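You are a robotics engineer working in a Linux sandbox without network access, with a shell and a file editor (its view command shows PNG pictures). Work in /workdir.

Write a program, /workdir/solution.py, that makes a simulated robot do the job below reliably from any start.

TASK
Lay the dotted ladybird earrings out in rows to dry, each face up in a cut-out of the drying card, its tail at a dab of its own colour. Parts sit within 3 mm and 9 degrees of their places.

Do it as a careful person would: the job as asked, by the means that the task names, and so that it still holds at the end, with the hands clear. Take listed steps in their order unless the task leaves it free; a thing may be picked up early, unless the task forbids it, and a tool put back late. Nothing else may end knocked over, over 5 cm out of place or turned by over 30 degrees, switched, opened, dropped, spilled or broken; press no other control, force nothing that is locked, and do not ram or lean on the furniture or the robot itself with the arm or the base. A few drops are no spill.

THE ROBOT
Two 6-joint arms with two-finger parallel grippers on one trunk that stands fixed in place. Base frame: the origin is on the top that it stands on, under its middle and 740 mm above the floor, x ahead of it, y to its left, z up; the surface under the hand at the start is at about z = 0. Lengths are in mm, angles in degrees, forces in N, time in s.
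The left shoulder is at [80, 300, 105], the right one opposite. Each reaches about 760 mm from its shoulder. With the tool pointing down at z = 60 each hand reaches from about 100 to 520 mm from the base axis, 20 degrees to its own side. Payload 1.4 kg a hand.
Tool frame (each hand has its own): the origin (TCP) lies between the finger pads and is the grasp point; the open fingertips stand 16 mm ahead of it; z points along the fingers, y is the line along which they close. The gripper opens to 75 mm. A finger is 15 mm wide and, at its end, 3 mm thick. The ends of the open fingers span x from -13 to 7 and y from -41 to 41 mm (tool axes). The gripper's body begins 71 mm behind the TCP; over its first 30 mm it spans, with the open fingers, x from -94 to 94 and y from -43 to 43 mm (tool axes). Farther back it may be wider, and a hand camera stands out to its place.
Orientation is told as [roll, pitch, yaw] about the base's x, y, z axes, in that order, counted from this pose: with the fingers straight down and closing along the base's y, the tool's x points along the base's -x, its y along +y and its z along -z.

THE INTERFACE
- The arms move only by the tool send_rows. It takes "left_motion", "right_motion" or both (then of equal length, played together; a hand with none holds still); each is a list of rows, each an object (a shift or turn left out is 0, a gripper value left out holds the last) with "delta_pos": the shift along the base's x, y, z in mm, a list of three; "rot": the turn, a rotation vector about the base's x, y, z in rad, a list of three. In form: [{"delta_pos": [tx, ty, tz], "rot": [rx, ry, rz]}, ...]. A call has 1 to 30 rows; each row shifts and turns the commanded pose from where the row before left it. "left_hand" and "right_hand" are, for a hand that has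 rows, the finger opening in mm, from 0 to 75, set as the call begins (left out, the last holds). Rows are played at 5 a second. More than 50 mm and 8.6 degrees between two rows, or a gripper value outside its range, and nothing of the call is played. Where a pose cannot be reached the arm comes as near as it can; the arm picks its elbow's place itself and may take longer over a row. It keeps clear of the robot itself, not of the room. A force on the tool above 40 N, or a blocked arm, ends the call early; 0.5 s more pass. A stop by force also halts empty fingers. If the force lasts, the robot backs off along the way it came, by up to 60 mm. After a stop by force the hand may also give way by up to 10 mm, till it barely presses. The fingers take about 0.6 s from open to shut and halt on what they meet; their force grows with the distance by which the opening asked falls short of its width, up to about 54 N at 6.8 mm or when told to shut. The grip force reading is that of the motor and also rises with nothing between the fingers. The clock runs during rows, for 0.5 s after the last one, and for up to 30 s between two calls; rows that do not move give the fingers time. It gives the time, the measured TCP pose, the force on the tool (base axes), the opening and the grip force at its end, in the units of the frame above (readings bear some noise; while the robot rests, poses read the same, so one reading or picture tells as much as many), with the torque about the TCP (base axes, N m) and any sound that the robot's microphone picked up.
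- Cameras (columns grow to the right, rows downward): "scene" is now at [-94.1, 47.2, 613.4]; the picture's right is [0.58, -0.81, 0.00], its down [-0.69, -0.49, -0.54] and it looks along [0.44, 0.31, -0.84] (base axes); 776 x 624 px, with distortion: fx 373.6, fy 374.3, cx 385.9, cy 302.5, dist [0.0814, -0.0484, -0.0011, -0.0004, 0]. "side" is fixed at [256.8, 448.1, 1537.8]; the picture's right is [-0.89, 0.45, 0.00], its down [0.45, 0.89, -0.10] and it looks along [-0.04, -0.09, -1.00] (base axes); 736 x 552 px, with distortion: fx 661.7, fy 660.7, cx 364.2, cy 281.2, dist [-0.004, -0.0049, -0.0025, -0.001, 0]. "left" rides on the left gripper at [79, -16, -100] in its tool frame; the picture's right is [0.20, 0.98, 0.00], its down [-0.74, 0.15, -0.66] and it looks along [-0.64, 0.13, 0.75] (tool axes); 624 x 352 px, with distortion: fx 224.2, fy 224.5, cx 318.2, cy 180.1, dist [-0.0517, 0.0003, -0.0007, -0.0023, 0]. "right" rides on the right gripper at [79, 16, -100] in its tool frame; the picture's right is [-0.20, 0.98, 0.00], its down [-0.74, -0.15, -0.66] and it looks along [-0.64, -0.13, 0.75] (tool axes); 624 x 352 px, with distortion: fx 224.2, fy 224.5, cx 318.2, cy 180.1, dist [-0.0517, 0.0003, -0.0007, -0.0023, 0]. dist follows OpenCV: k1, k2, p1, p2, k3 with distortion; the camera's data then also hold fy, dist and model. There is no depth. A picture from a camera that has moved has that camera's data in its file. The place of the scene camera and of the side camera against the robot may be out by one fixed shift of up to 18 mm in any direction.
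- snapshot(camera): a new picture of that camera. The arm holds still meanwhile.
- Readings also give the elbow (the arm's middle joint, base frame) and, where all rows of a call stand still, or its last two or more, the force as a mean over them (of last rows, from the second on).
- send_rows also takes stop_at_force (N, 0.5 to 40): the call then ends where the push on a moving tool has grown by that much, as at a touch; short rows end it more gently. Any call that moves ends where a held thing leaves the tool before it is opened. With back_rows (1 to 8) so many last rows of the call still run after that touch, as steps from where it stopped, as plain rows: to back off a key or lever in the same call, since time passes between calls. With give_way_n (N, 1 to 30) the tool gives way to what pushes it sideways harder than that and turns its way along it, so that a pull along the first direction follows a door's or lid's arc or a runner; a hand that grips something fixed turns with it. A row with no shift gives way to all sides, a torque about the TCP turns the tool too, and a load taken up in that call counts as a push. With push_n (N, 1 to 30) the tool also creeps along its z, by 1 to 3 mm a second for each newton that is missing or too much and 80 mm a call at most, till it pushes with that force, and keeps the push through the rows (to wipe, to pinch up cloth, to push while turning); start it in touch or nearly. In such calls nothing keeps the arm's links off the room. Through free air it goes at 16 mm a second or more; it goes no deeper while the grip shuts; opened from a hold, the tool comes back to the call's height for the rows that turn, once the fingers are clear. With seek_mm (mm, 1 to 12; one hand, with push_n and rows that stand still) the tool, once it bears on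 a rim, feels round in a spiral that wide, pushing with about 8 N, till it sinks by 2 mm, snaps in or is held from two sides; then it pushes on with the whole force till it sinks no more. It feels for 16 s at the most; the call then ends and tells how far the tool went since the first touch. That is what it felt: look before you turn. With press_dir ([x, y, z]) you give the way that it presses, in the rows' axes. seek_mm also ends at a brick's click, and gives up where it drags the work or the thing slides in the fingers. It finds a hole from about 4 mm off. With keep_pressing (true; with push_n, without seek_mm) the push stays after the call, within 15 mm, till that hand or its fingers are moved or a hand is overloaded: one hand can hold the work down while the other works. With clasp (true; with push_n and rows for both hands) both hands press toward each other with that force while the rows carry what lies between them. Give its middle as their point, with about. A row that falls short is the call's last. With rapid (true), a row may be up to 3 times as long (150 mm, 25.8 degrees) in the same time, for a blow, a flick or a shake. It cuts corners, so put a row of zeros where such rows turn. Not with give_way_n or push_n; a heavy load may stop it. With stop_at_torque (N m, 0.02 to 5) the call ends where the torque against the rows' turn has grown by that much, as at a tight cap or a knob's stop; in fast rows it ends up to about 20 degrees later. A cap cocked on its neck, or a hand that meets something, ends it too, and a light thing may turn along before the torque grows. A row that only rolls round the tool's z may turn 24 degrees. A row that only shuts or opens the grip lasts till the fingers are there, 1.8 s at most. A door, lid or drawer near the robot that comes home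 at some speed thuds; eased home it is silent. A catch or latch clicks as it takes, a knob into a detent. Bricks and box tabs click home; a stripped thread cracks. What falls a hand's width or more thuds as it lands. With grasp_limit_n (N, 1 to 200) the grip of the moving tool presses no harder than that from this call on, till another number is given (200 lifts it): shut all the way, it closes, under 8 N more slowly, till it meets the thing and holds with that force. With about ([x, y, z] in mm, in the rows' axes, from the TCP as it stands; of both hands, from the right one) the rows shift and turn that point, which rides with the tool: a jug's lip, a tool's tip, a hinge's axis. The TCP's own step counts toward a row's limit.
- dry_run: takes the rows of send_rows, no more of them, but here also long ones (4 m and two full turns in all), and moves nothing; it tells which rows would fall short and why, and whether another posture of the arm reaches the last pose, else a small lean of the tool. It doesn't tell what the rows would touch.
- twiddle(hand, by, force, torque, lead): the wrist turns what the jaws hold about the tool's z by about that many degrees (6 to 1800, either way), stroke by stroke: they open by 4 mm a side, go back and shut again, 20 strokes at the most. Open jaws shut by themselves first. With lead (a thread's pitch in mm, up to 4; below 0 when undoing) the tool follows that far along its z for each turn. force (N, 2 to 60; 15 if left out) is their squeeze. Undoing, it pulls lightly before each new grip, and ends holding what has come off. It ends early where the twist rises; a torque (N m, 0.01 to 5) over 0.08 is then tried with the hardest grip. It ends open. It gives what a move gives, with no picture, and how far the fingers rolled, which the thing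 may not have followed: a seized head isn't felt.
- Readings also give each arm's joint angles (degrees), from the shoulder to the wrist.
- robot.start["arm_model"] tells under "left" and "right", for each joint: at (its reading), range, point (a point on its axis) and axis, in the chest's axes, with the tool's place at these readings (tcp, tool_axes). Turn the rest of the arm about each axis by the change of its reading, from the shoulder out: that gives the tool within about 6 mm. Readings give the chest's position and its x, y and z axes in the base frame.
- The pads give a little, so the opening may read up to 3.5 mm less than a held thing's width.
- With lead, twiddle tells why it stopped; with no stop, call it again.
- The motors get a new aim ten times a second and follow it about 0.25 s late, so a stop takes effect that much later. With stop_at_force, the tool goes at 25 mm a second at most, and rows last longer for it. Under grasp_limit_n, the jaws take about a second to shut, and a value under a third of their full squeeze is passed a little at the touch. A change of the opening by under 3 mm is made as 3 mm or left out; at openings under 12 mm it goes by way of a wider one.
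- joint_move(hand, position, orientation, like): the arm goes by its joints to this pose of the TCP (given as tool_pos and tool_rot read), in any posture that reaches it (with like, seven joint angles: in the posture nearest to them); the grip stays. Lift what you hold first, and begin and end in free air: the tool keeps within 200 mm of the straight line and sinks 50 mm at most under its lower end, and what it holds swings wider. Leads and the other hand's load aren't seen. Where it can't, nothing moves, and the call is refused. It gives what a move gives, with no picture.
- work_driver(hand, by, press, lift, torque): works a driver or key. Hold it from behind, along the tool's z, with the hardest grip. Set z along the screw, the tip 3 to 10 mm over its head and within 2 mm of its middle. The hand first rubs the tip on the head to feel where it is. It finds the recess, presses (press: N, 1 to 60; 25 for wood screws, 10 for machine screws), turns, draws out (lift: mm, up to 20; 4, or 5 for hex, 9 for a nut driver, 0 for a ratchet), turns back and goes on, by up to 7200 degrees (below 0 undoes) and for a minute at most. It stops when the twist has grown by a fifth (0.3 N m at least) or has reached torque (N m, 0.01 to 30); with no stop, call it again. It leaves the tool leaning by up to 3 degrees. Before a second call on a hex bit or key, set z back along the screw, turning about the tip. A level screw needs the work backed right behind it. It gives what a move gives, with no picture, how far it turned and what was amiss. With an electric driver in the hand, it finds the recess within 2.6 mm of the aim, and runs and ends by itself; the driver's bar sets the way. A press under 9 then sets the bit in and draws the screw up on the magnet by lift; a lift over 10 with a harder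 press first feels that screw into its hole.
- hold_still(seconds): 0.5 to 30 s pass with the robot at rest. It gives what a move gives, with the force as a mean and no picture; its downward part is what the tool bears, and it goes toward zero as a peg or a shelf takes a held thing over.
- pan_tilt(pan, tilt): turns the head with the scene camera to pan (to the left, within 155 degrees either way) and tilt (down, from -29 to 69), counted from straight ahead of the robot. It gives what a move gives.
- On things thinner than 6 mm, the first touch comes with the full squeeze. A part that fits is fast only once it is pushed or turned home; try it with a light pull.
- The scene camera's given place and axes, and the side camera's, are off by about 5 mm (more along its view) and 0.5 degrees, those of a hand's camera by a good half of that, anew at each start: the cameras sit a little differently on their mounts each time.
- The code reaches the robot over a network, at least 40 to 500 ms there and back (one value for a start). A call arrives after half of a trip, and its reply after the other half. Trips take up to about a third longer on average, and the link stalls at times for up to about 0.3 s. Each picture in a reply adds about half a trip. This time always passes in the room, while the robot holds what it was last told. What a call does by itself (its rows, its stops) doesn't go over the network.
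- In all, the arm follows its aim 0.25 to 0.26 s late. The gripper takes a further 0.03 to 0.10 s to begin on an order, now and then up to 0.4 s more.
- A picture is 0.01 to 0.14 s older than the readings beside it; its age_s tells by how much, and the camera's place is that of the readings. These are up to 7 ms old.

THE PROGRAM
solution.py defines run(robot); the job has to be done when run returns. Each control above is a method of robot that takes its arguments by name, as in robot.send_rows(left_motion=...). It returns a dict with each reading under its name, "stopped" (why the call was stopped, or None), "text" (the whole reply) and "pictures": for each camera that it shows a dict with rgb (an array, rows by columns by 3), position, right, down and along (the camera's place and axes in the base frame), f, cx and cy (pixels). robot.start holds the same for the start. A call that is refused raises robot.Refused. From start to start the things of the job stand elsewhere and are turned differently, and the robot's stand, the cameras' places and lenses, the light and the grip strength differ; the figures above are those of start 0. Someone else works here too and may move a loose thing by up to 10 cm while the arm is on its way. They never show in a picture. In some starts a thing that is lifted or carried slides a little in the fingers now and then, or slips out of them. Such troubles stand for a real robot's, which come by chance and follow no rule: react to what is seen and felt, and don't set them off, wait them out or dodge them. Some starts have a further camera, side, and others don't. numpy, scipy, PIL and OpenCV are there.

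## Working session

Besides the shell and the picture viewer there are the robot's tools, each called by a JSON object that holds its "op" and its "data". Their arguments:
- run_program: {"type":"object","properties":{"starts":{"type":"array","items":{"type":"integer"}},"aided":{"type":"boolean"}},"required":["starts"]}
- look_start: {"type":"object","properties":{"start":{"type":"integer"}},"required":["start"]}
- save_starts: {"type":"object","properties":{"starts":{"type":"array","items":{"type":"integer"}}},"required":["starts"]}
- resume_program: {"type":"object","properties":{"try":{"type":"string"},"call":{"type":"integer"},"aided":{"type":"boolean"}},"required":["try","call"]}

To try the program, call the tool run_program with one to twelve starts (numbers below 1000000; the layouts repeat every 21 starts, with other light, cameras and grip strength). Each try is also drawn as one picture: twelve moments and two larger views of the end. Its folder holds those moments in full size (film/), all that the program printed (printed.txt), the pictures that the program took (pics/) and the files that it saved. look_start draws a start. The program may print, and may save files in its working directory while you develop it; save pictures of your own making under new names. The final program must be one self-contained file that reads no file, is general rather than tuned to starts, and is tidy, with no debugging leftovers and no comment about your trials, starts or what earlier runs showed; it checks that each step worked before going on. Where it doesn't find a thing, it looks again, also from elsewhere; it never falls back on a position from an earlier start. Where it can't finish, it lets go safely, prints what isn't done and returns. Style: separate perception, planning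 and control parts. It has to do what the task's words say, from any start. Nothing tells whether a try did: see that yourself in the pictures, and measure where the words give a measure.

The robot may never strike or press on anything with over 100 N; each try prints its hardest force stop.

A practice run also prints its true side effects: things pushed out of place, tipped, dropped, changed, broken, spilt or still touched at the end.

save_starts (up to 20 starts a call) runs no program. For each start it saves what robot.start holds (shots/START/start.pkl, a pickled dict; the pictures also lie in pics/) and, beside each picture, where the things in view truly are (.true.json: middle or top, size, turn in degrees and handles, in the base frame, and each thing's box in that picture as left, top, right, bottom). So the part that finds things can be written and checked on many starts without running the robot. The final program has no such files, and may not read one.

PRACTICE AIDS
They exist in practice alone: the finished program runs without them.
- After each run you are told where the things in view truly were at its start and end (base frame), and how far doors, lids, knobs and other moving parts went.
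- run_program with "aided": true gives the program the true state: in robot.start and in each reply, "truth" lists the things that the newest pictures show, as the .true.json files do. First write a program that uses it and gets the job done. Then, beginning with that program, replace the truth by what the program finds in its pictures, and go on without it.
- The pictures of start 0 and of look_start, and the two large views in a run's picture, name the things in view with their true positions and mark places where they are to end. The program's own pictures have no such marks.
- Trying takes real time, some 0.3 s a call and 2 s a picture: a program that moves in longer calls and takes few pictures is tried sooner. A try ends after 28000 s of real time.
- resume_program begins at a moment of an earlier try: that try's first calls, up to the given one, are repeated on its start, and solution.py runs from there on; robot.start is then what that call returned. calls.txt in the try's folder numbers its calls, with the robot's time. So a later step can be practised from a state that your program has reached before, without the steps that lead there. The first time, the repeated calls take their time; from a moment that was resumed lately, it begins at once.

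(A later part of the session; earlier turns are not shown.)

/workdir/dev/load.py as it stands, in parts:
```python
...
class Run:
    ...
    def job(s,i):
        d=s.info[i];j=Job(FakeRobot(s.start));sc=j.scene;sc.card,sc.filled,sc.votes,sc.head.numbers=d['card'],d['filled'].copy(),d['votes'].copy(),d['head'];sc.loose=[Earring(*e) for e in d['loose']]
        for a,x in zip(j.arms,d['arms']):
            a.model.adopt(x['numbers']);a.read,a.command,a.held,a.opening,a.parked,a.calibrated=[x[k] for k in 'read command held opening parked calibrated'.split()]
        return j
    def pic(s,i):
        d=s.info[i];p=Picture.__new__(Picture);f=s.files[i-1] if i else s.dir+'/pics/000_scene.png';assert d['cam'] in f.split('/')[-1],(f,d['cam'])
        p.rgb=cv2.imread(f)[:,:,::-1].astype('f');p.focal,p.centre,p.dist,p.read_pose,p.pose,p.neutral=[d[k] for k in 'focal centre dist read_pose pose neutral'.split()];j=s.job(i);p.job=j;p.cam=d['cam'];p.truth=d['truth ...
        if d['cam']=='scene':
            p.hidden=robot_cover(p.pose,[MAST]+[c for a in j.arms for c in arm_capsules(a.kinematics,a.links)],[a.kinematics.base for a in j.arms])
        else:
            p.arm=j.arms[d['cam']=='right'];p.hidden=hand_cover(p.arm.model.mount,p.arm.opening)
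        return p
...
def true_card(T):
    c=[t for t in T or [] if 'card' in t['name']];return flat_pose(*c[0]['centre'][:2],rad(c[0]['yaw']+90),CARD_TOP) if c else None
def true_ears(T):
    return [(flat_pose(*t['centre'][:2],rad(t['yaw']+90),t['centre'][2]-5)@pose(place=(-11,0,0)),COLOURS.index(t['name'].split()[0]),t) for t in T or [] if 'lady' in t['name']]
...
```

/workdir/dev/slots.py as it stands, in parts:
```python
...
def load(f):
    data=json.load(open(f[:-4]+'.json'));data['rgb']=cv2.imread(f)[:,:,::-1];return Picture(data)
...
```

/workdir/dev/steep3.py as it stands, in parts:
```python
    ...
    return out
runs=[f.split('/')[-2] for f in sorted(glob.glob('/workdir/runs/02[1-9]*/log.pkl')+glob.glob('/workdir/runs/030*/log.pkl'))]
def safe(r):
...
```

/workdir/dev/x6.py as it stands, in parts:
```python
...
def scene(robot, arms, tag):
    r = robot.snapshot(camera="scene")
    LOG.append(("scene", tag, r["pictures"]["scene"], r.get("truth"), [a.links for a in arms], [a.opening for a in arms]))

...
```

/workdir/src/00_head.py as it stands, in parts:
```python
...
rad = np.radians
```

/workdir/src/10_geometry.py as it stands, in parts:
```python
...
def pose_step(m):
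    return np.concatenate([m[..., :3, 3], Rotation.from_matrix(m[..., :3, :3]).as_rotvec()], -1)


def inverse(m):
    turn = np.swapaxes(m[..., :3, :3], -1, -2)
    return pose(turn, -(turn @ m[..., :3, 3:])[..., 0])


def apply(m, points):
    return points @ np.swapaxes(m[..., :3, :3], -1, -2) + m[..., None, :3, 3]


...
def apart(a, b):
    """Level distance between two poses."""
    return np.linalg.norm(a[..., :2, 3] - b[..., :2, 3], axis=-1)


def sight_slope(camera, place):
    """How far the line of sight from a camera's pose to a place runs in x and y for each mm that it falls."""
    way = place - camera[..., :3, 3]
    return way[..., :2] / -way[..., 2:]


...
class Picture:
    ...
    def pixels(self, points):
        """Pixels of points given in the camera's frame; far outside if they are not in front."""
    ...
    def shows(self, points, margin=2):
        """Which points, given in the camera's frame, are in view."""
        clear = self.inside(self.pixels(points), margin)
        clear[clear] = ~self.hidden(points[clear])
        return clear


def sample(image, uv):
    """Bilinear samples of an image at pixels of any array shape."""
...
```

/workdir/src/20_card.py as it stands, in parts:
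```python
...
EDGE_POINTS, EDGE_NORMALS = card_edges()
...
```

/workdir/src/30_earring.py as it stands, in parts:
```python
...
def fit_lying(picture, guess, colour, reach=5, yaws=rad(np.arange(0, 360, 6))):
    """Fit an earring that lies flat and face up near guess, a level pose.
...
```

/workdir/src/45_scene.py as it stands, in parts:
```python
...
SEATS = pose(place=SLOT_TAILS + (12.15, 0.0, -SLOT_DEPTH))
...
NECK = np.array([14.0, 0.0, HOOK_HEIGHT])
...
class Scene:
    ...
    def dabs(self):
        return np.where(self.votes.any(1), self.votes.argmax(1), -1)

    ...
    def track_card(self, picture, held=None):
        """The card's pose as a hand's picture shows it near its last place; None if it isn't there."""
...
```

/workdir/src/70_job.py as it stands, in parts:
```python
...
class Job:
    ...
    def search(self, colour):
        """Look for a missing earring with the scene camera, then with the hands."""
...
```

View /workdir/dev/a.png

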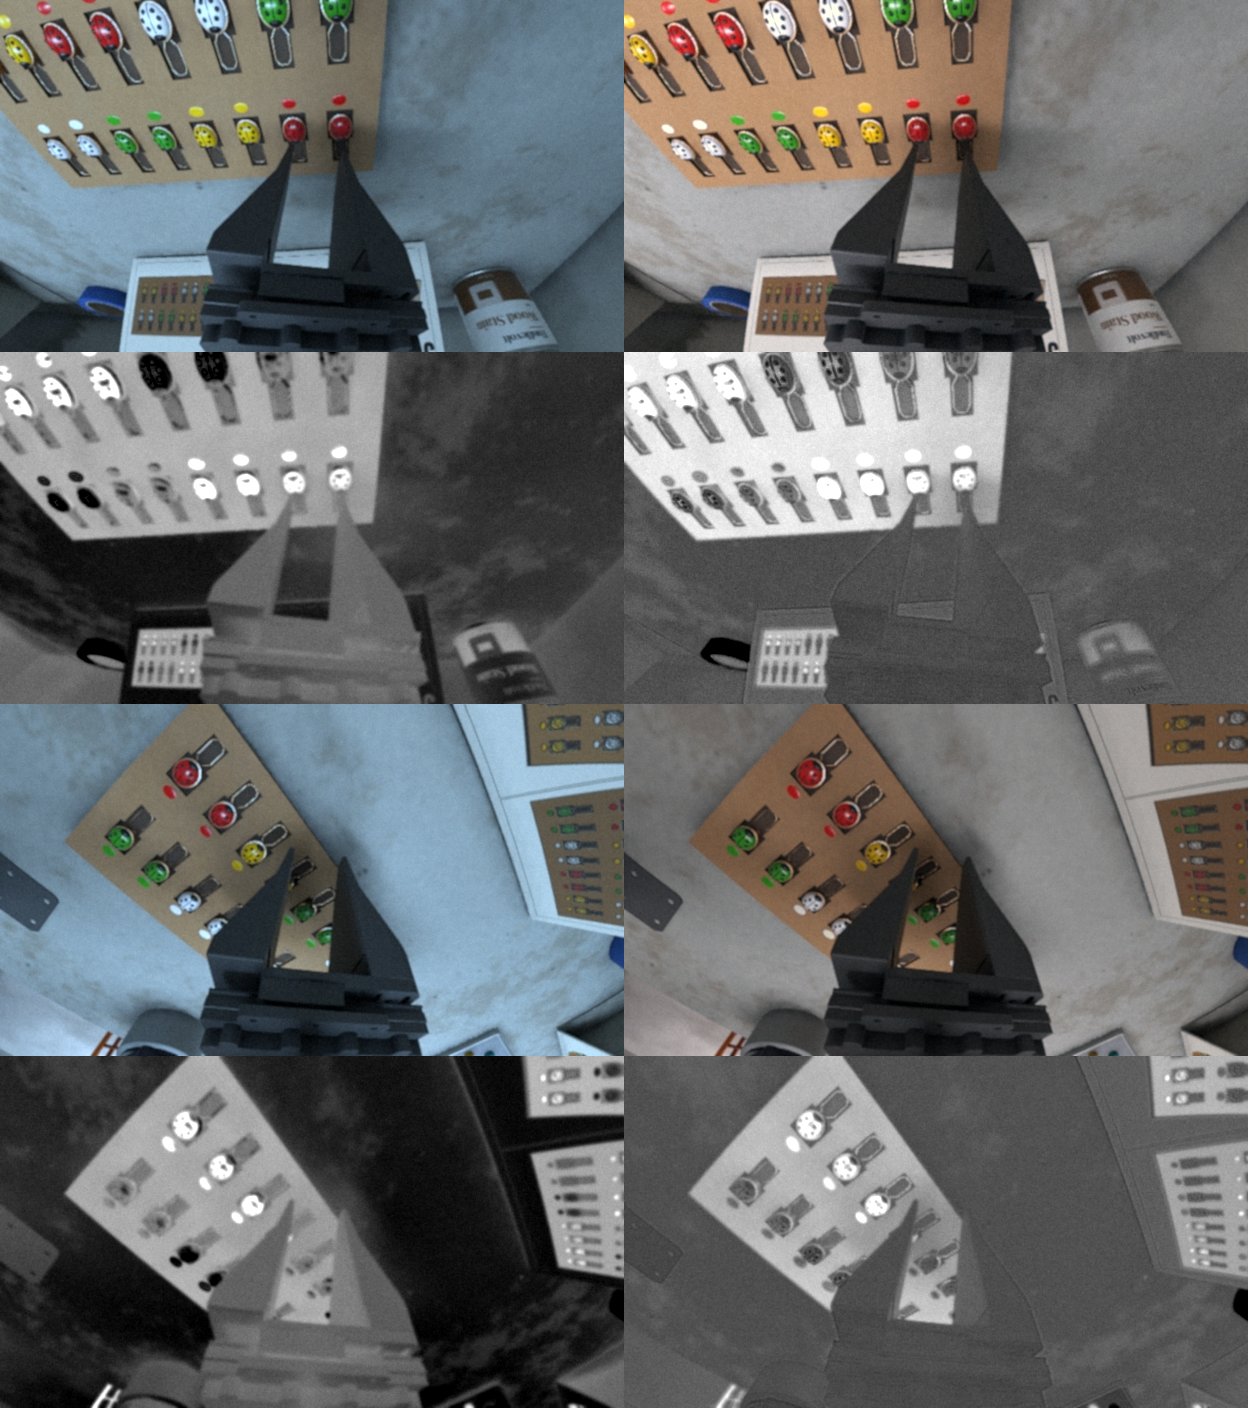

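```bash
cd /workdir; ls -d runs/*/log.pkl | sed 's/runs\///;s/\/log.pkl//' | tr '\n' ' '; nproc; cat dev/parstat.py; cat dev/ed.py; df -h /workdir | tail -1
```

```text
004_start15 005_start15 006_start15 007_start15 008_start15 009_start15 010_start15 011_start15 012_start15 013_start0 013_start1 013_start12 013_start14 013_start15 013_start17 013_start18 013_start19 013_start20 013_start6 013_start7 013_start9 014_start10 015_start15 016_start15 017_start0 017_start15 017_start6 017_start9 018_start11 018_start13 018_start16 018_start2 018_start3 018_start4 018_start5 018_start8 019_start1 019_start12 019_start14 019_start17 019_start18 019_start19 019_start20 019_start7 020_start13 020_start16 020_start18 020_start2 021_start0 021_start10 021_start14 021_start15 021_start19 021_start20 021_start3 021_start4 021_start6 021_start7 022_start1 022_start12 022_start14 022_start17 022_start18 022_start19 022_start8 022_start9 023_start23 023_start26 023_start29 023_start30 023_start32 023_start33 023_start34 023_start37 023_start38 023_start63 024_start43 024_start45 024_start46 024_start48 024_start49 024_start52 024_start53 024_start56 024_start61 024_start62 026_start107 026_start117 026_start120 026_start96 028_start137 029_start137 029_start147 029_start150 029_start154 029_start156 029_start157 029_start158 029_start160 029_start161 029_start164 030_start148 030_start149 030_start151 030_start152 030_start153 030_start155 030_start159 030_start162 030_start163 030_start165 030_start166 030_start167 034_start203 035_start161 035_start182 035_start30 035_start9 038_start182 038_start206 039_start194 039_start196 039_start206 040_start194 040_start199 041_start197 041_start199 043_start215 2
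import re,glob,numpy as np
rows=[];finals=[]
for f in sorted(glob.glob('runs/0[23]*/trace.txt')):
    S={};run=f.split('/')[1]
    for l in open(f):
        m=re.search(r'is_seated -> (\w+) slot (\d+) par ([\d.]+) ([-\d.]+) \[\[(.*)\]\]',l)
        k=re.search(r' seat \w+ .* (\d+)$',l)
        if k and int(k[1]) in S: finals.append((run,int(k[1]),'reseated',S.pop(int(k[1]))))
        if m:
            v=np.array(m[5].split(),float); L=S.setdefault(int(m[2]),[])
            if not L or not np.array_equal(L[-1][0],v): L.append((v,float(m[3]),float(m[4]),m[1]))
    finals+=[(run,k,'end',L) for k,L in S.items()]
out=[]
for run,k,how,L in finals:
    V=np.array([x[0] for x in L]); sp,h=L[-1][1:3]
    if sp<0.4: continue
    x0=V[:,2].mean()-h*V[:,0].mean()-14; y0=V[:,3].mean()-h*V[:,1].mean()
    out.append((h,max(x[2] for x in L if x[1]>0.4),x0,y0,sp,run,k,how))
A=np.array([o[:5] for o in out]);print(len(A),'h mean/sd',A[:,0].mean(),A[:,0].std(),'x0',A[:,2].mean(),A[:,2].std(), np.percentile(A[:,1],[50,90,99,99.5]), np.percentile(A[:,2],[1,50,90,99]))
for o in sorted(out,key=lambda o:-o[1])[:28]: print('h %.2f hmax %.2f x0 %.2f y0 %.2f spread %.2f'%o[:5],*o[5:])
print()
for o in sorted(out,key=lambda o:-o[2])[:14]: print('h %.2f hmax %.2f x0 %.2f y0 %.2f spread %.2f'%o[:5],*o[5:])
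print('not seated at first sight:')
for run,k,how,L in finals:
    if how=='reseated': print(run,k,[(x[0].round(2).tolist(),x[2],x[3]) for x in L])
for lim in (0.65,0.7,0.75,0.8):
    print(lim,[(run,k) for run,k,how,L in finals if how=='end' and any(x[2]>=lim for x in L)])
def par(V):
    d=V-V.mean(0); sp=np.linalg.norm(d[:,:2]); h=(d[:,:2]*d[:,2:]).sum()/max(sp,.3)**2
    return sp,V[:,2].mean()-14-h*V[:,0].mean(),h
print('=====')
for lim in (0.9,1.0,1.1,1.2,1.3):
    hit=[];n=0
    for run,k,how,L in finals:
        if how!='end' or run.startswith('039'): continue
        n+=1;V=np.array([x[0] for x in L]); P=[par(V[:i+1]) for i in range(len(V))]
        if any(h>.75 or a+h>lim for _,a,h in P): hit.append((run[4:],k,round(float(max(a+h for _,a,h in P)),2)))
    print(lim,len(hit),'of',n,hit if lim>=1.0 else '')
for run,k,how,L in finals:
    if run.startswith('039') or run=='038_start182':
        V=np.array([x[0] for x in L]); P=[par(V[:i+1]) for i in range(len(V))]
        if max(a+h for _,a,h in P)>.8: print(run,k,how,[round(float(a+h),2) for _,a,h in P])
def edit(p,pairs):
    p='/workdir/src/'+p;s=open(p).read()
    for a,b in pairs:
        if isinstance(a,tuple):
            i=s.index(a[0]);j=s.index(a[1],i) if a[1] else len(s);s=s[:i]+b+s[j:]
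        else:
            assert s.count(a)==1,(p,a,s.count(a));s=s.replace(a,b)
    open(p,'w').write(s)
/dev/vda        252G   20G   62G  24% /
```

```bash
cd /workdir; cat > dev/balstat.py <<'E'
import sys,re,os
os.environ['OMP_NUM_THREADS']='1';os.environ['OPENBLAS_NUM_THREADS']='1'
exec(open('/workdir/dev/load.py').read())
cv2.setNumThreads(1)
raw_fit=fit_card
def bal_fit(picture,seen,reaches=(6,4,2.5,2)):
    q=copy(picture);q.rgb=np.float32(picture.rgb*(picture.neutral[1]/picture.neutral));return raw_fit(q,seen,reaches)
out=[]
for name in sys.argv[2:]:
    try: R=Run(name)
    except Exception as e: print(name,e);continue
    gen={};cache={}
    for l in R.trace:
        k=re.search(r' seat \w+ .* (\d+)$',l)
        if k: gen[int(k[1])]=gen.get(int(k[1]),0)+1
        m=re.search(r'p\s*(\d+) .*is_seated -> (\w+) slot (\d+)',l)
        if not m: continue
        i,slot=int(m[1]),int(m[3])
        try: p=R.pic(i)
        except Exception as e: continue
        row=dict(run=name,i=i,slot=slot,gen=gen.get(slot,0),cam=p.cam,neutral=p.neutral)
        for key,f in(('raw',raw_fit),('bal',bal_fit)):
            globals()['fit_card']=f
            if (i,key) not in cache:
                sc=R.job(i).scene;cache[i,key]=sc.track_card(p)
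            card=cache[i,key]
            if card is None: row[key]=None;continue
            seat=card@SEATS[slot]
            if 'fit' not in row: row['fit']=fit_lying(p,seat,p.job.scene.dabs[slot],4,rad(np.arange(-10,11,5)));row['seat']=seat
            fit=row['fit'] if key=='raw' else fit_lying(p,seat,p.job.scene.dabs[slot],4,rad(np.arange(-10,11,5)))
            if fit is None: row[key]=None;continue
            cam=inverse(seat)@p.pose;ly=cam@fit.seen
            row[key]=np.r_[sight_slope(cam,NECK),(apply(ly,NECK[None])[0]-NECK)[:2],pose_step(ly)[[0,1,5]]]
        row.pop('fit',None)
        if p.truth:
            T=true_ears(p.truth);c=true_card(p.truth)
            if c is not None and T:
                t=min(T,key=lambda t:apart(t[0],c@SEATS[slot]));row['z']=t[2]['centre'][2] if apart(t[0],c@SEATS[slot])<6 else None
        out.append(row)
    print(name,len(out),flush=True)
    pickle.dump(out,open(f'/workdir/dev/balstat{sys.argv[1]}.pkl','wb'))
E
(timeout 560 python3 dev/balstat.py 0 043_start215 040_start194 041_start197 039_start196 038_start182 035_start161 035_start30 030_start148 030_start151 030_start153 030_start159 030_start163 030_start166 029_start147 029_start154 029_start157 029_start160 > dev/b0.txt 2>&1 &
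timeout 560 python3 dev/balstat.py 1 040_start199 041_start199 039_start194 039_start206 038_start206 035_start182 035_start9 034_start203 030_start149 030_start152 030_start155 030_start162 030_start165 030_start167 029_start150 029_start156 029_start158 > dev/b1.txt 2>&1; wait); tail -n 20 dev/b0.txt dev/b1.txt
```

```text
==> dev/b0.txt <==
043_start215 58
040_start194 114
041_start197 174
039_start196 229
038_start182 297
035_start161 297
035_start30 297
030_start148 335
030_start151 389
030_start153 423
030_start159 479
030_start163 516
030_start166 555
029_start147 589
029_start154 640
029_start157 675
029_start160 711

==> dev/b1.txt <==
040_start199 83
041_start199 138
039_start194 192
039_start206 266
038_start206 337
035_start182 337
035_start9 337
034_start203 337
030_start149 393
030_start152 430
030_start155 488
030_start162 525
030_start165 562
030_start167 598
029_start150 631
029_start156 668
029_start158 708
```

```bash
cd /workdir; cat > dev/balstat2.py <<'E'
import pickle,numpy as np,collections
np.set_printoptions(suppress=True,linewidth=190,precision=2)
rows=sum((pickle.load(open(f'/workdir/dev/balstat{k}.pkl','rb')) for k in (0,1)),[])
def par(V):
    d=V-V.mean(0); sp=np.linalg.norm(d[:,:2]); h=(d[:,:2]*d[:,2:4]).sum()/max(sp,.3)**2
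    return sp,h,V[:,2].mean()-h*V[:,0].mean()
G=collections.defaultdict(list)
for r in rows: G[r['run'],r['slot'],r['gen']].append(r)
res=collections.defaultdict(lambda:collections.defaultdict(list));allr=collections.defaultdict(list);edge=[]
for (run,slot,gen),L in G.items():
    z={r.get('z') for r in L}
    for key in('raw','bal'):
        V=np.array([r[key] for r in L if r[key] is not None and abs(r[key][0])<.9 and abs(r[key][1])<.45])
        if not len(V): continue
        P=np.array([par(V[:i+1]) for i in range(len(V))])
        flag=((P[:,1]>.75)|(P[:,1]+P[:,2]>1.2)).any()
        if z-{13.0,None}: edge.append((run,slot,gen,z,key,P[:,1].max().round(2),(P[:,1]+P[:,2]).max().round(2),flag));continue
        allr[key].append((flag,P[:,1].max(),(P[:,1]+P[:,2]).max(),run,slot,gen))
        if P[-1,0]>.4: res[run][key].append(P[-1])
for run in res:
    N=[np.mean([r['neutral'][0]/r['neutral'][2] for r in rows if r['run']==run and r['cam']==c] or [0]) for c in('left','right')]
    print(run.ljust(14),np.array(N),*[f"{key} n{len(A)} h {A[:,1].mean():5.2f}±{A[:,1].std():.2f} a {A[:,2].mean():5.2f}±{A[:,2].std():.2f} |" for key in('raw','bal') for A in[np.array(res[run][key])] if len(A)])
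for key in('raw','bal'):
    A=np.vstack([res[r][key] for r in res if len(res[r][key]) and '215' not in r]);print(key,A.mean(0),A.std(0),'lost',sum(r[key] is None for r in rows))
    print(' flagged',[(r[3][4:],r[4],r[5],round(float(r[1]),2),round(float(r[2]),2)) for r in allr[key] if r[0]],'of',len(allr[key]))
for e in edge: print(*e)
E
python3 dev/balstat2.py
```

```text
043_start215   [0.72 1.17] raw n15 h  0.77±0.32 a -0.34±0.36 | bal n15 h  0.31±0.22 a -0.41±0.41 |
040_start194   [1.1  1.25] raw n15 h  0.13±0.24 a -0.39±0.50 | bal n15 h  0.41±0.32 a -0.32±0.51 |
041_start197   [1.11 1.09] raw n16 h  0.16±0.16 a -0.52±0.49 | bal n16 h  0.31±0.23 a -0.50±0.48 |
039_start196   [1.12 0.  ] raw n16 h  0.16±0.18 a -0.52±0.66 | bal n16 h  0.39±0.24 a -0.51±0.67 |
038_start182   [1.11 0.  ] raw n15 h  0.11±0.14 a -0.57±0.56 | bal n15 h  0.35±0.11 a -0.55±0.57 |
030_start148   [1.09 1.06] raw n16 h  0.25±0.16 a -0.55±0.32 | bal n16 h  0.39±0.20 a -0.53±0.32 |
030_start151   [1.1  1.11] raw n17 h  0.26±0.30 a -0.30±0.47 | bal n17 h  0.49±0.34 a -0.28±0.48 |
030_start153   [1.06 1.15] raw n16 h  0.16±0.18 a -0.60±0.45 | bal n16 h  0.34±0.24 a -0.57±0.45 |
030_start159   [1.21 0.  ] raw n17 h  0.23±0.30 a -0.49±0.36 | bal n17 h  0.71±0.47 a -0.47±0.38 |
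030_start163   [1.09 1.06] raw n16 h  0.14±0.15 a -0.45±0.37 | bal n16 h  0.27±0.19 a -0.43±0.36 |
030_start166   [1.09 1.11] raw n16 h -0.00±0.15 a -0.56±0.45 | bal n16 h  0.22±0.24 a -0.55±0.47 |
029_start147   [1.07 0.  ] raw n16 h  0.30±0.23 a -0.34±0.44 | bal n16 h  0.42±0.27 a -0.33±0.47 |
029_start154   [1.22 0.  ] raw n17 h  0.05±0.34 a -0.49±0.24 | bal n17 h  0.83±0.42 a -0.51±0.37 |
029_start157   [1.14 0.  ] raw n16 h  0.08±0.17 a -0.34±0.53 | bal n16 h  0.32±0.20 a -0.33±0.59 |
029_start160   [1.02 0.  ] raw n16 h  0.16±0.14 a -0.57±0.39 | bal n16 h  0.21±0.15 a -0.56±0.40 |
040_start199   [1.04 0.  ] raw n16 h  0.09±0.13 a -0.44±0.57 | bal n16 h  0.15±0.13 a -0.43±0.58 |
041_start199   [1.04 0.  ] raw n16 h  0.12±0.11 a -0.31±0.65 | bal n16 h  0.18±0.10 a -0.31±0.65 |
039_start194   [1.1  1.24] raw n15 h  0.14±0.20 a -0.39±0.52 | bal n15 h  0.33±0.23 a -0.35±0.56 |
039_start206   [1.19 0.  ] raw n16 h  0.04±0.21 a -0.23±0.68 | bal n16 h  0.39±0.28 a -0.22±0.73 |
038_start206   [1.18 0.  ] raw n16 h  0.03±0.21 a -0.20±0.53 | bal n16 h  0.36±0.24 a -0.17±0.57 |
030_start149   [1.27 1.28] raw n16 h  0.18±0.17 a -0.62±0.40 | bal n15 h  1.00±0.28 a -0.52±0.37 |
030_start152   [1.15 1.17] raw n16 h  0.10±0.21 a -0.60±0.53 | bal n16 h  0.43±0.26 a -0.51±0.56 |
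030_start155   [1.16 1.32] raw n17 h  0.19±0.25 a -0.09±0.47 | bal n16 h  0.64±0.36 a -0.14±0.51 |
030_start162   [1.19 1.14] raw n16 h  0.07±0.19 a -0.58±0.42 | bal n16 h  0.39±0.33 a -0.55±0.48 |
030_start165   [0.97 1.12] raw n16 h  0.20±0.19 a -0.46±0.55 | bal n16 h  0.34±0.35 a -0.42±0.57 |
030_start167   [1.12 1.08] raw n16 h  0.13±0.21 a -0.45±0.39 | bal n16 h  0.29±0.25 a -0.46±0.38 |
029_start150   [1.23 0.  ] raw n16 h  0.29±0.17 a -0.30±0.38 | bal n16 h  0.81±0.34 a -0.26±0.39 |
029_start156   [1.09 0.  ] raw n16 h  0.21±0.19 a -0.21±0.52 | bal n16 h  0.36±0.27 a -0.20±0.51 |
029_start158   [1.1  1.19] raw n16 h  0.24±0.21 a -0.63±0.54 | bal n16 h  0.42±0.24 a -0.60±0.54 |
raw [ 0.75  0.15 -0.43] [0.14 0.22 0.51] lost 4
 flagged [('start215', 0, 1, 0.0, 1.41), ('start215', 1, 1, 1.02, 1.26), ('start215', 13, 1, 1.39, 1.18), ('start215', 2, 1, 0.87, 0.05), ('start215', 14, 1, 1.32, 1.01), ('start215', 15, 1, 0.02, 1.44), ('start215', 15, 2, 0.01, 1.99), ('start215', 8, 1, 0.0, 1.24), ('start215', 9, 1, 1.01, 0.72), ('start215', 8, 3, 0.96, 1.01), ('start215', 10, 1, 0.96, 0.44), ('start215', 11, 1, 1.6, 0.97), ('start196', 12, 1, 0.17, 1.23), ('start151', 13, 1, 1.25, 0.56), ('start159', 0, 1, 1.11, 0.47), ('start154', 1, 1, 1.21, 0.21), ('start194', 8, 1, 0.39, 1.37), ('start206', 14, 1, 0.17, 1.34), ('start155', 0, 1, 0.93, 1.1), ('start155', 8, 1, 0.35, 1.21)] of 477
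bal [ 0.75  0.42 -0.41] [0.14 0.34 0.52] lost 10
 flagged [('start215', 12, 1, 0.96, 1.04), ('start215', 6, 1, 0.99, 0.54), ('start194', 13, 1, 0.98, 0.99), ('start194', 12, 1, 1.07, 0.99), ('start197', 13, 1, 0.78, 0.79), ('start196', 12, 1, 0.26, 1.4), ('start196', 5, 1, 0.67, 1.26), ('start196', 4, 1, 0.9, 0.49), ('start151', 13, 1, 1.54, 0.94), ('start151', 8, 1, 0.94, 0.96), ('start159', 12, 1, 1.26, 1.1), ('start159', 13, 1, 1.08, 1.15), ('start159', 0, 1, 1.96, 1.01), ('start159', 1, 1, 0.84, 0.39), ('start159', 14, 1, 1.11, 0.57), ('start159', 15, 1, 1.08, 0.34), ('start159', 0, 2, 0.96, 0.68), ('start166', 12, 1, 0.82, 0.74), ('start147', 12, 1, 1.01, 1.53), ('start154', 1, 1, 2.13, 0.85), ('start154', 0, 1, 0.88, -0.05), ('start154', 13, 1, 0.78, 0.64), ('start154', 14, 1, 1.09, 1.17), ('start154', 15, 1, 1.08, 0.66), ('start154', 3, 1, 0.91, 0.28), ('start154', 2, 1, 0.94, 0.17), ('start154', 4, 1, 1.22, 0.52), ('start154', 5, 1, 1.09, 0.08), ('start154', 7, 1, 0.75, 0.25), ('start154', 1, 2, 0.76, 0.27), ('start157', 0, 1, 0.66, 1.31), ('start194', 8, 1, 0.65, 1.74), ('start206', 0, 1, 1.03, 0.8), ('start206', 14, 1, 0.59, 1.91), ('start206', 3, 1, 0.87, 0.2), ('start206', 10, 1, 0.37, 1.5), ('start206', 1, 2, 0.83, 0.97), ('start206', 12, 1, 0.64, 1.54), ('start206', 2, 1, 0.82, 0.9), ('start206', 3, 1, 0.85, 0.25), ('start206', 14, 1, 0.78, 1.22), ('start206', 12, 1, 0.32, 1.53), ('start149', 13, 1, 1.12, 0.62), ('start149', 12, 1, 1.25, 1.21), ('start149', 1, 1, 1.18, 0.76), ('start149', 15, 1, 1.27, 1.04), ('start149', 2, 1, 1.0, 0.12), ('start149', 14, 1, 1.45, 0.48), ('start149', 8, 1, 0.86, 0.7), ('start149', 9, 1, 1.27, 0.78), ('start149', 5, 1, 0.95, 0.4), ('start149', 11, 1, 1.26, 1.03), ('start149', 10, 1, 0.83, -0.36), ('start149', 7, 1, 1.07, 0.96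), ('start152', 13, 1, 0.9, 1.44), ('start155', 0, 1, 1.22, 1.15), ('start155', 2, 1, 0.83, 1.03), ('start155', 5, 1, 1.04, 0.53), ('start155', 4, 1, 1.0, 0.14), ('start155', 8, 1, 0.79, 1.85), ('start155', 6, 1, 1.07, 0.26), ('start155', 0, 2, 1.27, 1.39), ('start162', 13, 1, 0.84, 0.63), ('start162', 12, 1, 0.84, 0.05), ('start162', 8, 1, 1.07, 1.05), ('start165', 12, 1, 1.11, 0.42), ('start165', 13, 1, 0.93, 1.27), ('start165', 15, 1, 0.87, 0.72), ('start150', 13, 1, 1.02, 0.87), ('start150', 0, 1, 0.86, 1.03), ('start150', 12, 2, 1.34, 0.24), ('start150', 15, 1, 1.2, 1.26), ('start150', 14, 1, 1.59, 1.93), ('start150', 2, 2, 0.88, 0.33), ('start150', 9, 1, 0.93, 1.01), ('start150', 10, 1, 0.94, 0.53), ('start156', 13, 1, 0.86, 1.13)] of 477
040_start194 1 1 {13.0, 15.0} raw 0.35 0.98 False
040_start194 1 1 {13.0, 15.0} bal 0.46 1.07 False
040_start194 4 1 {15.0} raw 0.94 1.64 True
040_start194 4 1 {15.0} bal 0.99 1.65 True
040_start194 7 1 {15.0} raw 0.03 1.21 True
040_start194 7 1 {15.0} bal 0.03 0.95 False
041_start197 1 1 {15.0} raw 0.47 2.52 True
041_start197 1 1 {15.0} bal 0.39 2.23 True
041_start197 0 1 {15.0} raw 1.43 3.01 True
041_start197 0 1 {15.0} bal 1.68 3.19 True
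041_start197 2 1 {15.0} raw 0.1 2.1 True
041_start197 2 1 {15.0} bal 0.13 2.13 True
041_start197 9 1 {15.0} raw 1.33 3.25 True
041_start197 9 1 {15.0} bal 1.47 3.47 True
041_start197 7 1 {15.0} raw 0.12 2.1 True
041_start197 7 1 {15.0} bal 0.21 2.11 True
039_start196 0 1 {15.0} raw 0.0 2.23 True
039_start196 0 1 {15.0} bal 0.0 2.3 True
039_start196 0 2 {15.0} raw 1.01 2.36 True
039_start196 0 2 {15.0} bal 1.17 2.44 True
039_start196 3 1 {15.0} raw 1.38 2.6 True
039_start196 3 1 {15.0} bal 1.59 2.75 True
038_start182 10 1 {15.0} raw 0.87 1.77 True
038_start182 10 1 {15.0} bal 1.09 2.01 True
040_start199 0 1 {15.0} raw 0.0 1.81 True
040_start199 0 1 {15.0} bal 0.0 1.84 True
040_start199 13 1 {13.0, 15.0} raw 0.19 1.22 True
040_start199 13 1 {13.0, 15.0} bal 0.21 1.25 True
040_start199 0 2 {15.0} raw 1.11 2.01 True
040_start199 0 2 {15.0} bal 1.24 2.08 True
040_start199 8 1 {15.0} raw 0.82 1.65 True
040_start199 8 1 {15.0} bal 0.92 1.8 True
040_start199 5 1 {15.0} raw 0.69 1.31 True
040_start199 5 1 {15.0} bal 0.75 1.38 True
041_start199 9 1 {15.0} raw 0.05 1.9 True
041_start199 9 1 {15.0} bal 0.06 1.92 True
041_start199 10 1 {15.0} raw 0.87 1.65 True
041_start199 10 1 {15.0} bal 0.98 1.74 True
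039_start194 1 1 {15.0} raw 1.22 2.11 True
039_start194 1 1 {15.0} bal 1.3 2.17 True
039_start194 6 1 {15.0} raw 0.49 1.58 True
039_start194 6 1 {15.0} bal 0.71 1.69 True
039_start206 1 1 {15.0} raw 1.52 2.98 True
039_start206 1 1 {15.0} bal 1.77 3.09 True
039_start206 8 1 {15.0} raw 1.27 2.62 True
039_start206 8 1 {15.0} bal 1.73 3.16 True
```

```bash
cd /workdir; cat > dev/mixstat.py <<'E'
import sys,re,os
os.environ['OMP_NUM_THREADS']='1';os.environ['OPENBLAS_NUM_THREADS']='1'
exec(open('/workdir/dev/load.py').read())
cv2.setNumThreads(1)
raw_fit=fit_card
def card_colour(picture,seen):
    pts=apply(seen,EDGE_POINTS+5*EDGE_NORMALS);pts=pts[picture.shows(pts)]
    return np.median(sample(picture.rgb,picture.pixels(pts)),0) if len(pts) else None
def make(kind,rho):
    def f(picture,seen,reaches=(6,4,2.5,2)):
        C=card_colour(picture,seen)
        if C is None: return None
        off=picture.neutral-rho*C
        if kind=='rb': w=np.array([off[2],0,-off[0]])
        else: w=C-off*(C@off)/(off@off)
        w=w*2**.5/np.linalg.norm(w)
        q=copy(picture);im=np.float32(picture.rgb@w);q.rgb=np.dstack([im,0*im,0*im]);r=raw_fit(q,seen,reaches)
        f.last=r
        return r
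    return f
def rawf(picture,seen,reaches=(6,4,2.5,2)):
    rawf.last=raw_fit(picture,seen,reaches);return rawf.last
F={'raw':rawf,**{f'{k}{r}':make(k,r) for k,r in(('rb',.2),('rb',.3),('rb',.4),('rb',.5),('rgb',.3),('rgb',.4))}}
rows=pickle.load(open(f'/workdir/dev/balstat{sys.argv[1]}.pkl','rb'));R=None;out=[];cache={}
for row in rows:
    if R is None or R.name!=row['run']: R=Run(row['run']);R.name=row['run'];cache={};print(R.name,flush=True)
    base=row['bal'] if '215' in row['run'] and row['bal'] is not None else row['raw']
    if base is None: continue
    i=row['i']
    if i not in cache:
        p=R.pic(i);cache[i]={}
        for key,f in F.items():
            globals()['fit_card']=f;c=R.job(i).scene.track_card(p);cache[i][key]=(None if c is None else inverse(p.pose)@c,f.last)
        def bal(picture,seen,reaches=(6,4,2.5,2)):
            q=copy(picture);q.rgb=np.float32(picture.rgb*(picture.neutral[1]/picture.neutral));return raw_fit(q,seen,reaches)
        if '215' in row['run']:
            globals()['fit_card']=bal;c=R.job(i).scene.track_card(p);cache[i]['b']=None if c is None else inverse(p.pose)@c
        cache[i]['C']=card_colour(p,inverse(p.pose)@p.job.scene.card)
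    ref=cache[i]['b'] if '215' in row['run'] and row['bal'] is not None else cache[i]['raw'][0]
    if ref is None: continue
    neck=apply(ref@SEATS[row['slot']],(NECK+np.r_[base[2:4],0])[None])[0]
    o={k:row[k] for k in row if k not in('raw','bal','seat')};o['C']=cache[i]['C']
    for key in F:
        seen,fit=cache[i][key]
        if seen is None: o[key]=None;continue
        cam=inverse(seen@SEATS[row['slot']]);n=apply(cam,neck[None])[0];e=cam[:3,3];n=e+(n-e)*(NECK[2]-e[2])/(n[2]-e[2])
        o[key]=np.r_[sight_slope(cam,NECK),(n-NECK)[:2],fit.share if fit else 0]
    out.append(o)
pickle.dump(out,open(f'/workdir/dev/mixstat{sys.argv[1]}.pkl','wb'))
E
cat > dev/mixstat2.py <<'E'
import pickle,numpy as np,collections
np.set_printoptions(suppress=True,linewidth=190,precision=2)
rows=sum((pickle.load(open(f'/workdir/dev/mixstat{k}.pkl','rb')) for k in (0,1)),[])
keys=[k for k in rows[0] if k[:2] in('ra','rb','rg')]
def par(V):
    d=V-V.mean(0); sp=np.linalg.norm(d[:,:2]); h=(d[:,:2]*d[:,2:4]).sum()/max(sp,.3)**2
    return sp,h,V[:,2].mean()-h*V[:,0].mean()
G=collections.defaultdict(list)
for r in rows: G[r['run'],r['slot'],r['gen']].append(r)
res=collections.defaultdict(lambda:collections.defaultdict(list));allr=collections.defaultdict(list);edge=collections.defaultdict(list)
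for (run,slot,gen),L in G.items():
    z={r.get('z') for r in L}
    for key in keys:
        V=np.array([r[key] for r in L if r[key] is not None and abs(r[key][0])<.9 and abs(r[key][1])<.45])
        if not len(V): continue
        P=np.array([par(V[:i+1]) for i in range(len(V))])
        flag=((P[:,1]>.75)|(P[:,1]+P[:,2]>1.2)).any()
        if z-{13.0,None}: edge[key].append((P[:,1]+P[:,2]).max());continue
        allr[key].append((flag,P[:,1].max(),(P[:,1]+P[:,2]).max(),run,slot,gen))
        if P[-1,0]>.4: res[run][key].append(P[-1])
print(keys)
for run in res:
    N=np.mean([r['neutral'] for r in rows if r['run']==run and r['cam']=='left'],0);C=np.mean([r['C'] for r in rows if r['run']==run and r['cam']=='left'],0)
    print(run.ljust(13),N.round().astype(int),C.round().astype(int),*[f"{A[:,1].mean():5.2f}±{A[:,1].std():.2f}" for key in keys for A in[np.array(res[run][key])] if len(A)])
for key in keys:
    A=np.vstack([res[r][key] for r in res if len(res[r][key])]);print(key,A.mean(0),A.std(0),'lost',sum(r[key] is None for r in rows),'share %.3f'%np.mean([r[key][4] for r in rows if r[key] is not None]),'edge',np.sort(edge[key])[:7])
    print('   flagged',[(r[3][9:],r[4],round(float(r[1]),2),round(float(r[2]),2)) for r in allr[key] if r[0]][:14],sum(r[0] for r in allr[key]),'of',len(allr[key]))
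E
(timeout 570 python3 dev/mixstat.py 0 > dev/b0.txt 2>&1 & timeout 570 python3 dev/mixstat.py 1 > dev/b1.txt 2>&1; wait); tail -n 2 dev/b0.txt dev/b1.txt; python3 dev/mixstat2.py
```

```text
==> dev/b0.txt <==
029_start157
029_start160

==> dev/b1.txt <==
029_start156
029_start158
['raw', 'rb0.2', 'rb0.3', 'rb0.4', 'rb0.5', 'rgb0.3', 'rgb0.4']
043_start215  [119 147 166] [130 125 107]  0.74±0.30  0.23±0.18  0.19±0.17  0.16±0.17  0.12±0.17  0.19±0.17  0.16±0.17
040_start194  [146 144 133] [144 110  76]  0.13±0.24  0.18±0.25  0.10±0.23  0.05±0.22  0.01±0.22  0.10±0.23  0.05±0.22
041_start197  [140 135 126] [155 116  80]  0.16±0.16  0.16±0.16  0.12±0.15  0.10±0.14  0.08±0.14  0.12±0.15  0.10±0.14
039_start196  [126 123 112] [143 108  74]  0.16±0.18  0.16±0.18  0.12±0.18  0.07±0.19  0.03±0.21  0.11±0.18  0.07±0.19
038_start182  [168 163 151] [185 141  98]  0.11±0.14  0.11±0.15  0.07±0.16  0.04±0.16  0.02±0.16  0.07±0.16  0.04±0.16
030_start148  [156 152 143] [162 123  87]  0.25±0.16  0.22±0.17  0.17±0.17  0.13±0.16  0.10±0.16  0.17±0.16  0.13±0.16
030_start151  [161 158 146] [173 135  93]  0.26±0.30  0.24±0.30  0.18±0.30  0.13±0.29  0.10±0.29  0.18±0.29  0.13±0.29
030_start153  [182 182 172] [205 162 115]  0.16±0.18  0.14±0.18  0.10±0.17  0.07±0.17  0.04±0.17  0.10±0.17  0.07±0.17
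030_start159  [164 155 136] [176 131  85]  0.23±0.30  0.32±0.31  0.24±0.30  0.20±0.30  0.16±0.31  0.24±0.30  0.20±0.30
030_start163  [153 147 141] [183 139 100]  0.14±0.15  0.10±0.15  0.05±0.14  0.02±0.13 -0.01±0.13  0.05±0.14  0.02±0.13
030_start166  [151 145 138] [174 130  94] -0.00±0.15  0.00±0.16 -0.04±0.15 -0.07±0.14 -0.10±0.14 -0.04±0.15 -0.07±0.14
029_start147  [137 136 127] [152 118  83]  0.30±0.23  0.27±0.23  0.21±0.21  0.17±0.21  0.13±0.20  0.21±0.21  0.17±0.21
029_start154  [179 167 147] [199 146  96]  0.05±0.34  0.15±0.33  0.06±0.34  0.02±0.34 -0.01±0.34  0.05±0.34  0.02±0.34
029_start157  [159 150 140] [177 130  92]  0.08±0.17  0.09±0.17  0.04±0.18  0.00±0.18 -0.02±0.19  0.03±0.17  0.00±0.18
029_start160  [162 160 158] [185 145 109]  0.16±0.14  0.08±0.13  0.05±0.13  0.02±0.14 -0.01±0.14  0.05±0.13  0.02±0.14
040_start199  [128 125 123] [145 110  81]  0.09±0.13  0.05±0.13  0.02±0.13 -0.01±0.14 -0.03±0.14  0.02±0.13 -0.01±0.14
041_start199  [127 125 122] [144 110  81]  0.12±0.11  0.08±0.12  0.04±0.13  0.02±0.14 -0.00±0.15  0.04±0.13  0.02±0.14
039_start194  [153 150 139] [151 115  80]  0.14±0.20  0.13±0.20  0.08±0.20  0.05±0.21  0.02±0.20  0.08±0.20  0.05±0.20
039_start206  [216 203 182] [228 170 115]  0.04±0.21  0.11±0.23  0.04±0.22  0.00±0.21 -0.03±0.21  0.04±0.22 -0.00±0.21
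038_start206  [217 204 183] [235 176 119]  0.03±0.21  0.08±0.23  0.02±0.21 -0.02±0.21 -0.04±0.22  0.02±0.21 -0.02±0.21
030_start149  [123 113  97] [123  87  55]  0.18±0.17  0.35±0.22  0.24±0.20  0.17±0.18  0.13±0.17  0.23±0.19  0.17±0.18
030_start152  [159 153 139] [161 121  82]  0.10±0.21  0.13±0.22  0.08±0.21  0.05±0.21  0.01±0.21  0.08±0.21  0.04±0.21
030_start155  [135 129 117] [153 113  76]  0.19±0.25  0.32±0.24  0.21±0.23  0.15±0.23  0.11±0.22  0.20±0.23  0.14±0.22
030_start162  [132 124 112] [145 104  70]  0.07±0.19  0.11±0.20  0.04±0.18 -0.00±0.18 -0.03±0.18  0.04±0.19 -0.00±0.18
030_start165  [129 133 134] [144 115  87]  0.20±0.19  0.16±0.21  0.11±0.18  0.07±0.16  0.04±0.15  0.11±0.18  0.07±0.16
030_start167  [165 158 147] [183 138  96]  0.13±0.21  0.10±0.22  0.06±0.21  0.02±0.20 -0.02±0.19  0.06±0.21  0.02±0.20
029_start150  [116 109  95] [122  88  57]  0.29±0.17  0.42±0.22  0.32±0.19  0.25±0.18  0.21±0.19  0.31±0.19  0.24±0.18
029_start156  [129 128 119] [150 115  81]  0.21±0.19  0.19±0.19  0.15±0.17  0.10±0.16  0.08±0.15  0.15±0.17  0.10±0.16
029_start158  [138 134 125] [141 105  73]  0.24±0.21  0.23±0.20  0.18±0.19  0.14±0.19  0.11±0.18  0.18±0.19  0.14±0.19
raw [ 0.75  0.17 -0.43] [0.14 0.24 0.5 ] lost 0 share 0.892 edge [0.98 1.21 1.22 1.31 1.58 1.64 1.65]
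   flagged [('215', 0, 0.0, 1.39), ('215', 1, 0.96, 1.2), ('215', 13, 1.32, 1.09), ('215', 2, 0.85, 0.03), ('215', 14, 1.27, 0.95), ('215', 15, 0.03, 1.45), ('215', 15, 0.01, 1.99), ('215', 8, 0.0, 1.22), ('215', 9, 0.96, 0.66), ('215', 8, 0.95, 1.0), ('215', 10, 0.92, 0.38), ('215', 11, 1.56, 0.92), ('196', 12, 0.17, 1.23), ('151', 13, 1.25, 0.56)] 20 of 477
rb0.2 [ 0.75  0.17 -0.43] [0.14 0.23 0.51] lost 0 share 0.890 edge [0.97 1.16 1.21 1.29 1.57 1.59 1.6 ]
   flagged [('215', 6, 0.88, 0.43), ('196', 12, 0.17, 1.23), ('151', 13, 1.24, 0.54), ('159', 0, 1.16, 0.49), ('154', 1, 1.3, 0.29), ('194', 8, 0.35, 1.31), ('206', 14, 0.24, 1.44), ('155', 0, 0.91, 1.05), ('155', 8, 0.46, 1.37), ('150', 14, 0.86, 1.05)] 10 of 477
rb0.3 [ 0.75  0.11 -0.43] [0.14 0.22 0.5 ] lost 0 share 0.909 edge [0.92 1.19 1.2  1.28 1.51 1.57 1.58]
   flagged [('215', 6, 0.84, 0.39), ('151', 13, 1.15, 0.43), ('159', 0, 1.11, 0.48), ('154', 1, 1.21, 0.21), ('194', 8, 0.32, 1.26), ('206', 14, 0.17, 1.34), ('155', 0, 0.79, 0.99), ('155', 8, 0.38, 1.27)] 8 of 477
rb0.4 [ 0.75  0.07 -0.43] [0.14 0.21 0.5 ] lost 0 share 0.916 edge [0.89 1.19 1.21 1.26 1.49 1.53 1.57]
   flagged [('215', 6, 0.79, 0.34), ('151', 13, 1.1, 0.37), ('159', 0, 1.11, 0.48), ('154', 1, 1.16, 0.19), ('194', 8, 0.29, 1.23), ('206', 14, 0.14, 1.3), ('155', 8, 0.35, 1.21)] 7 of 477
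rb0.5 [ 0.75  0.04 -0.43] [0.14 0.21 0.5 ] lost 0 share 0.917 edge [0.86 1.19 1.2  1.26 1.47 1.49 1.56]
   flagged [('151', 13, 1.07, 0.32), ('159', 0, 1.08, 0.47), ('154', 1, 1.12, 0.17), ('194', 8, 0.3, 1.23), ('206', 14, 0.09, 1.24)] 5 of 477
rgb0.3 [ 0.75  0.11 -0.43] [0.14 0.22 0.5 ] lost 0 share 0.909 edge [0.92 1.19 1.2  1.28 1.51 1.57 1.58]
   flagged [('215', 6, 0.87, 0.42), ('151', 13, 1.15, 0.43), ('159', 0, 1.11, 0.48), ('154', 1, 1.2, 0.21), ('194', 8, 0.32, 1.26), ('206', 14, 0.17, 1.34), ('155', 0, 0.79, 0.99), ('155', 8, 0.39, 1.27)] 8 of 477
rgb0.4 [ 0.75  0.07 -0.43] [0.14 0.21 0.5 ] lost 0 share 0.916 edge [0.88 1.19 1.21 1.26 1.49 1.53 1.57]
   flagged [('215', 6, 0.82, 0.37), ('151', 13, 1.1, 0.36), ('159', 0, 1.11, 0.48), ('154', 1, 1.16, 0.18), ('194', 8, 0.3, 1.23), ('206', 14, 0.15, 1.31), ('155', 8, 0.35, 1.22)] 7 of 477
```

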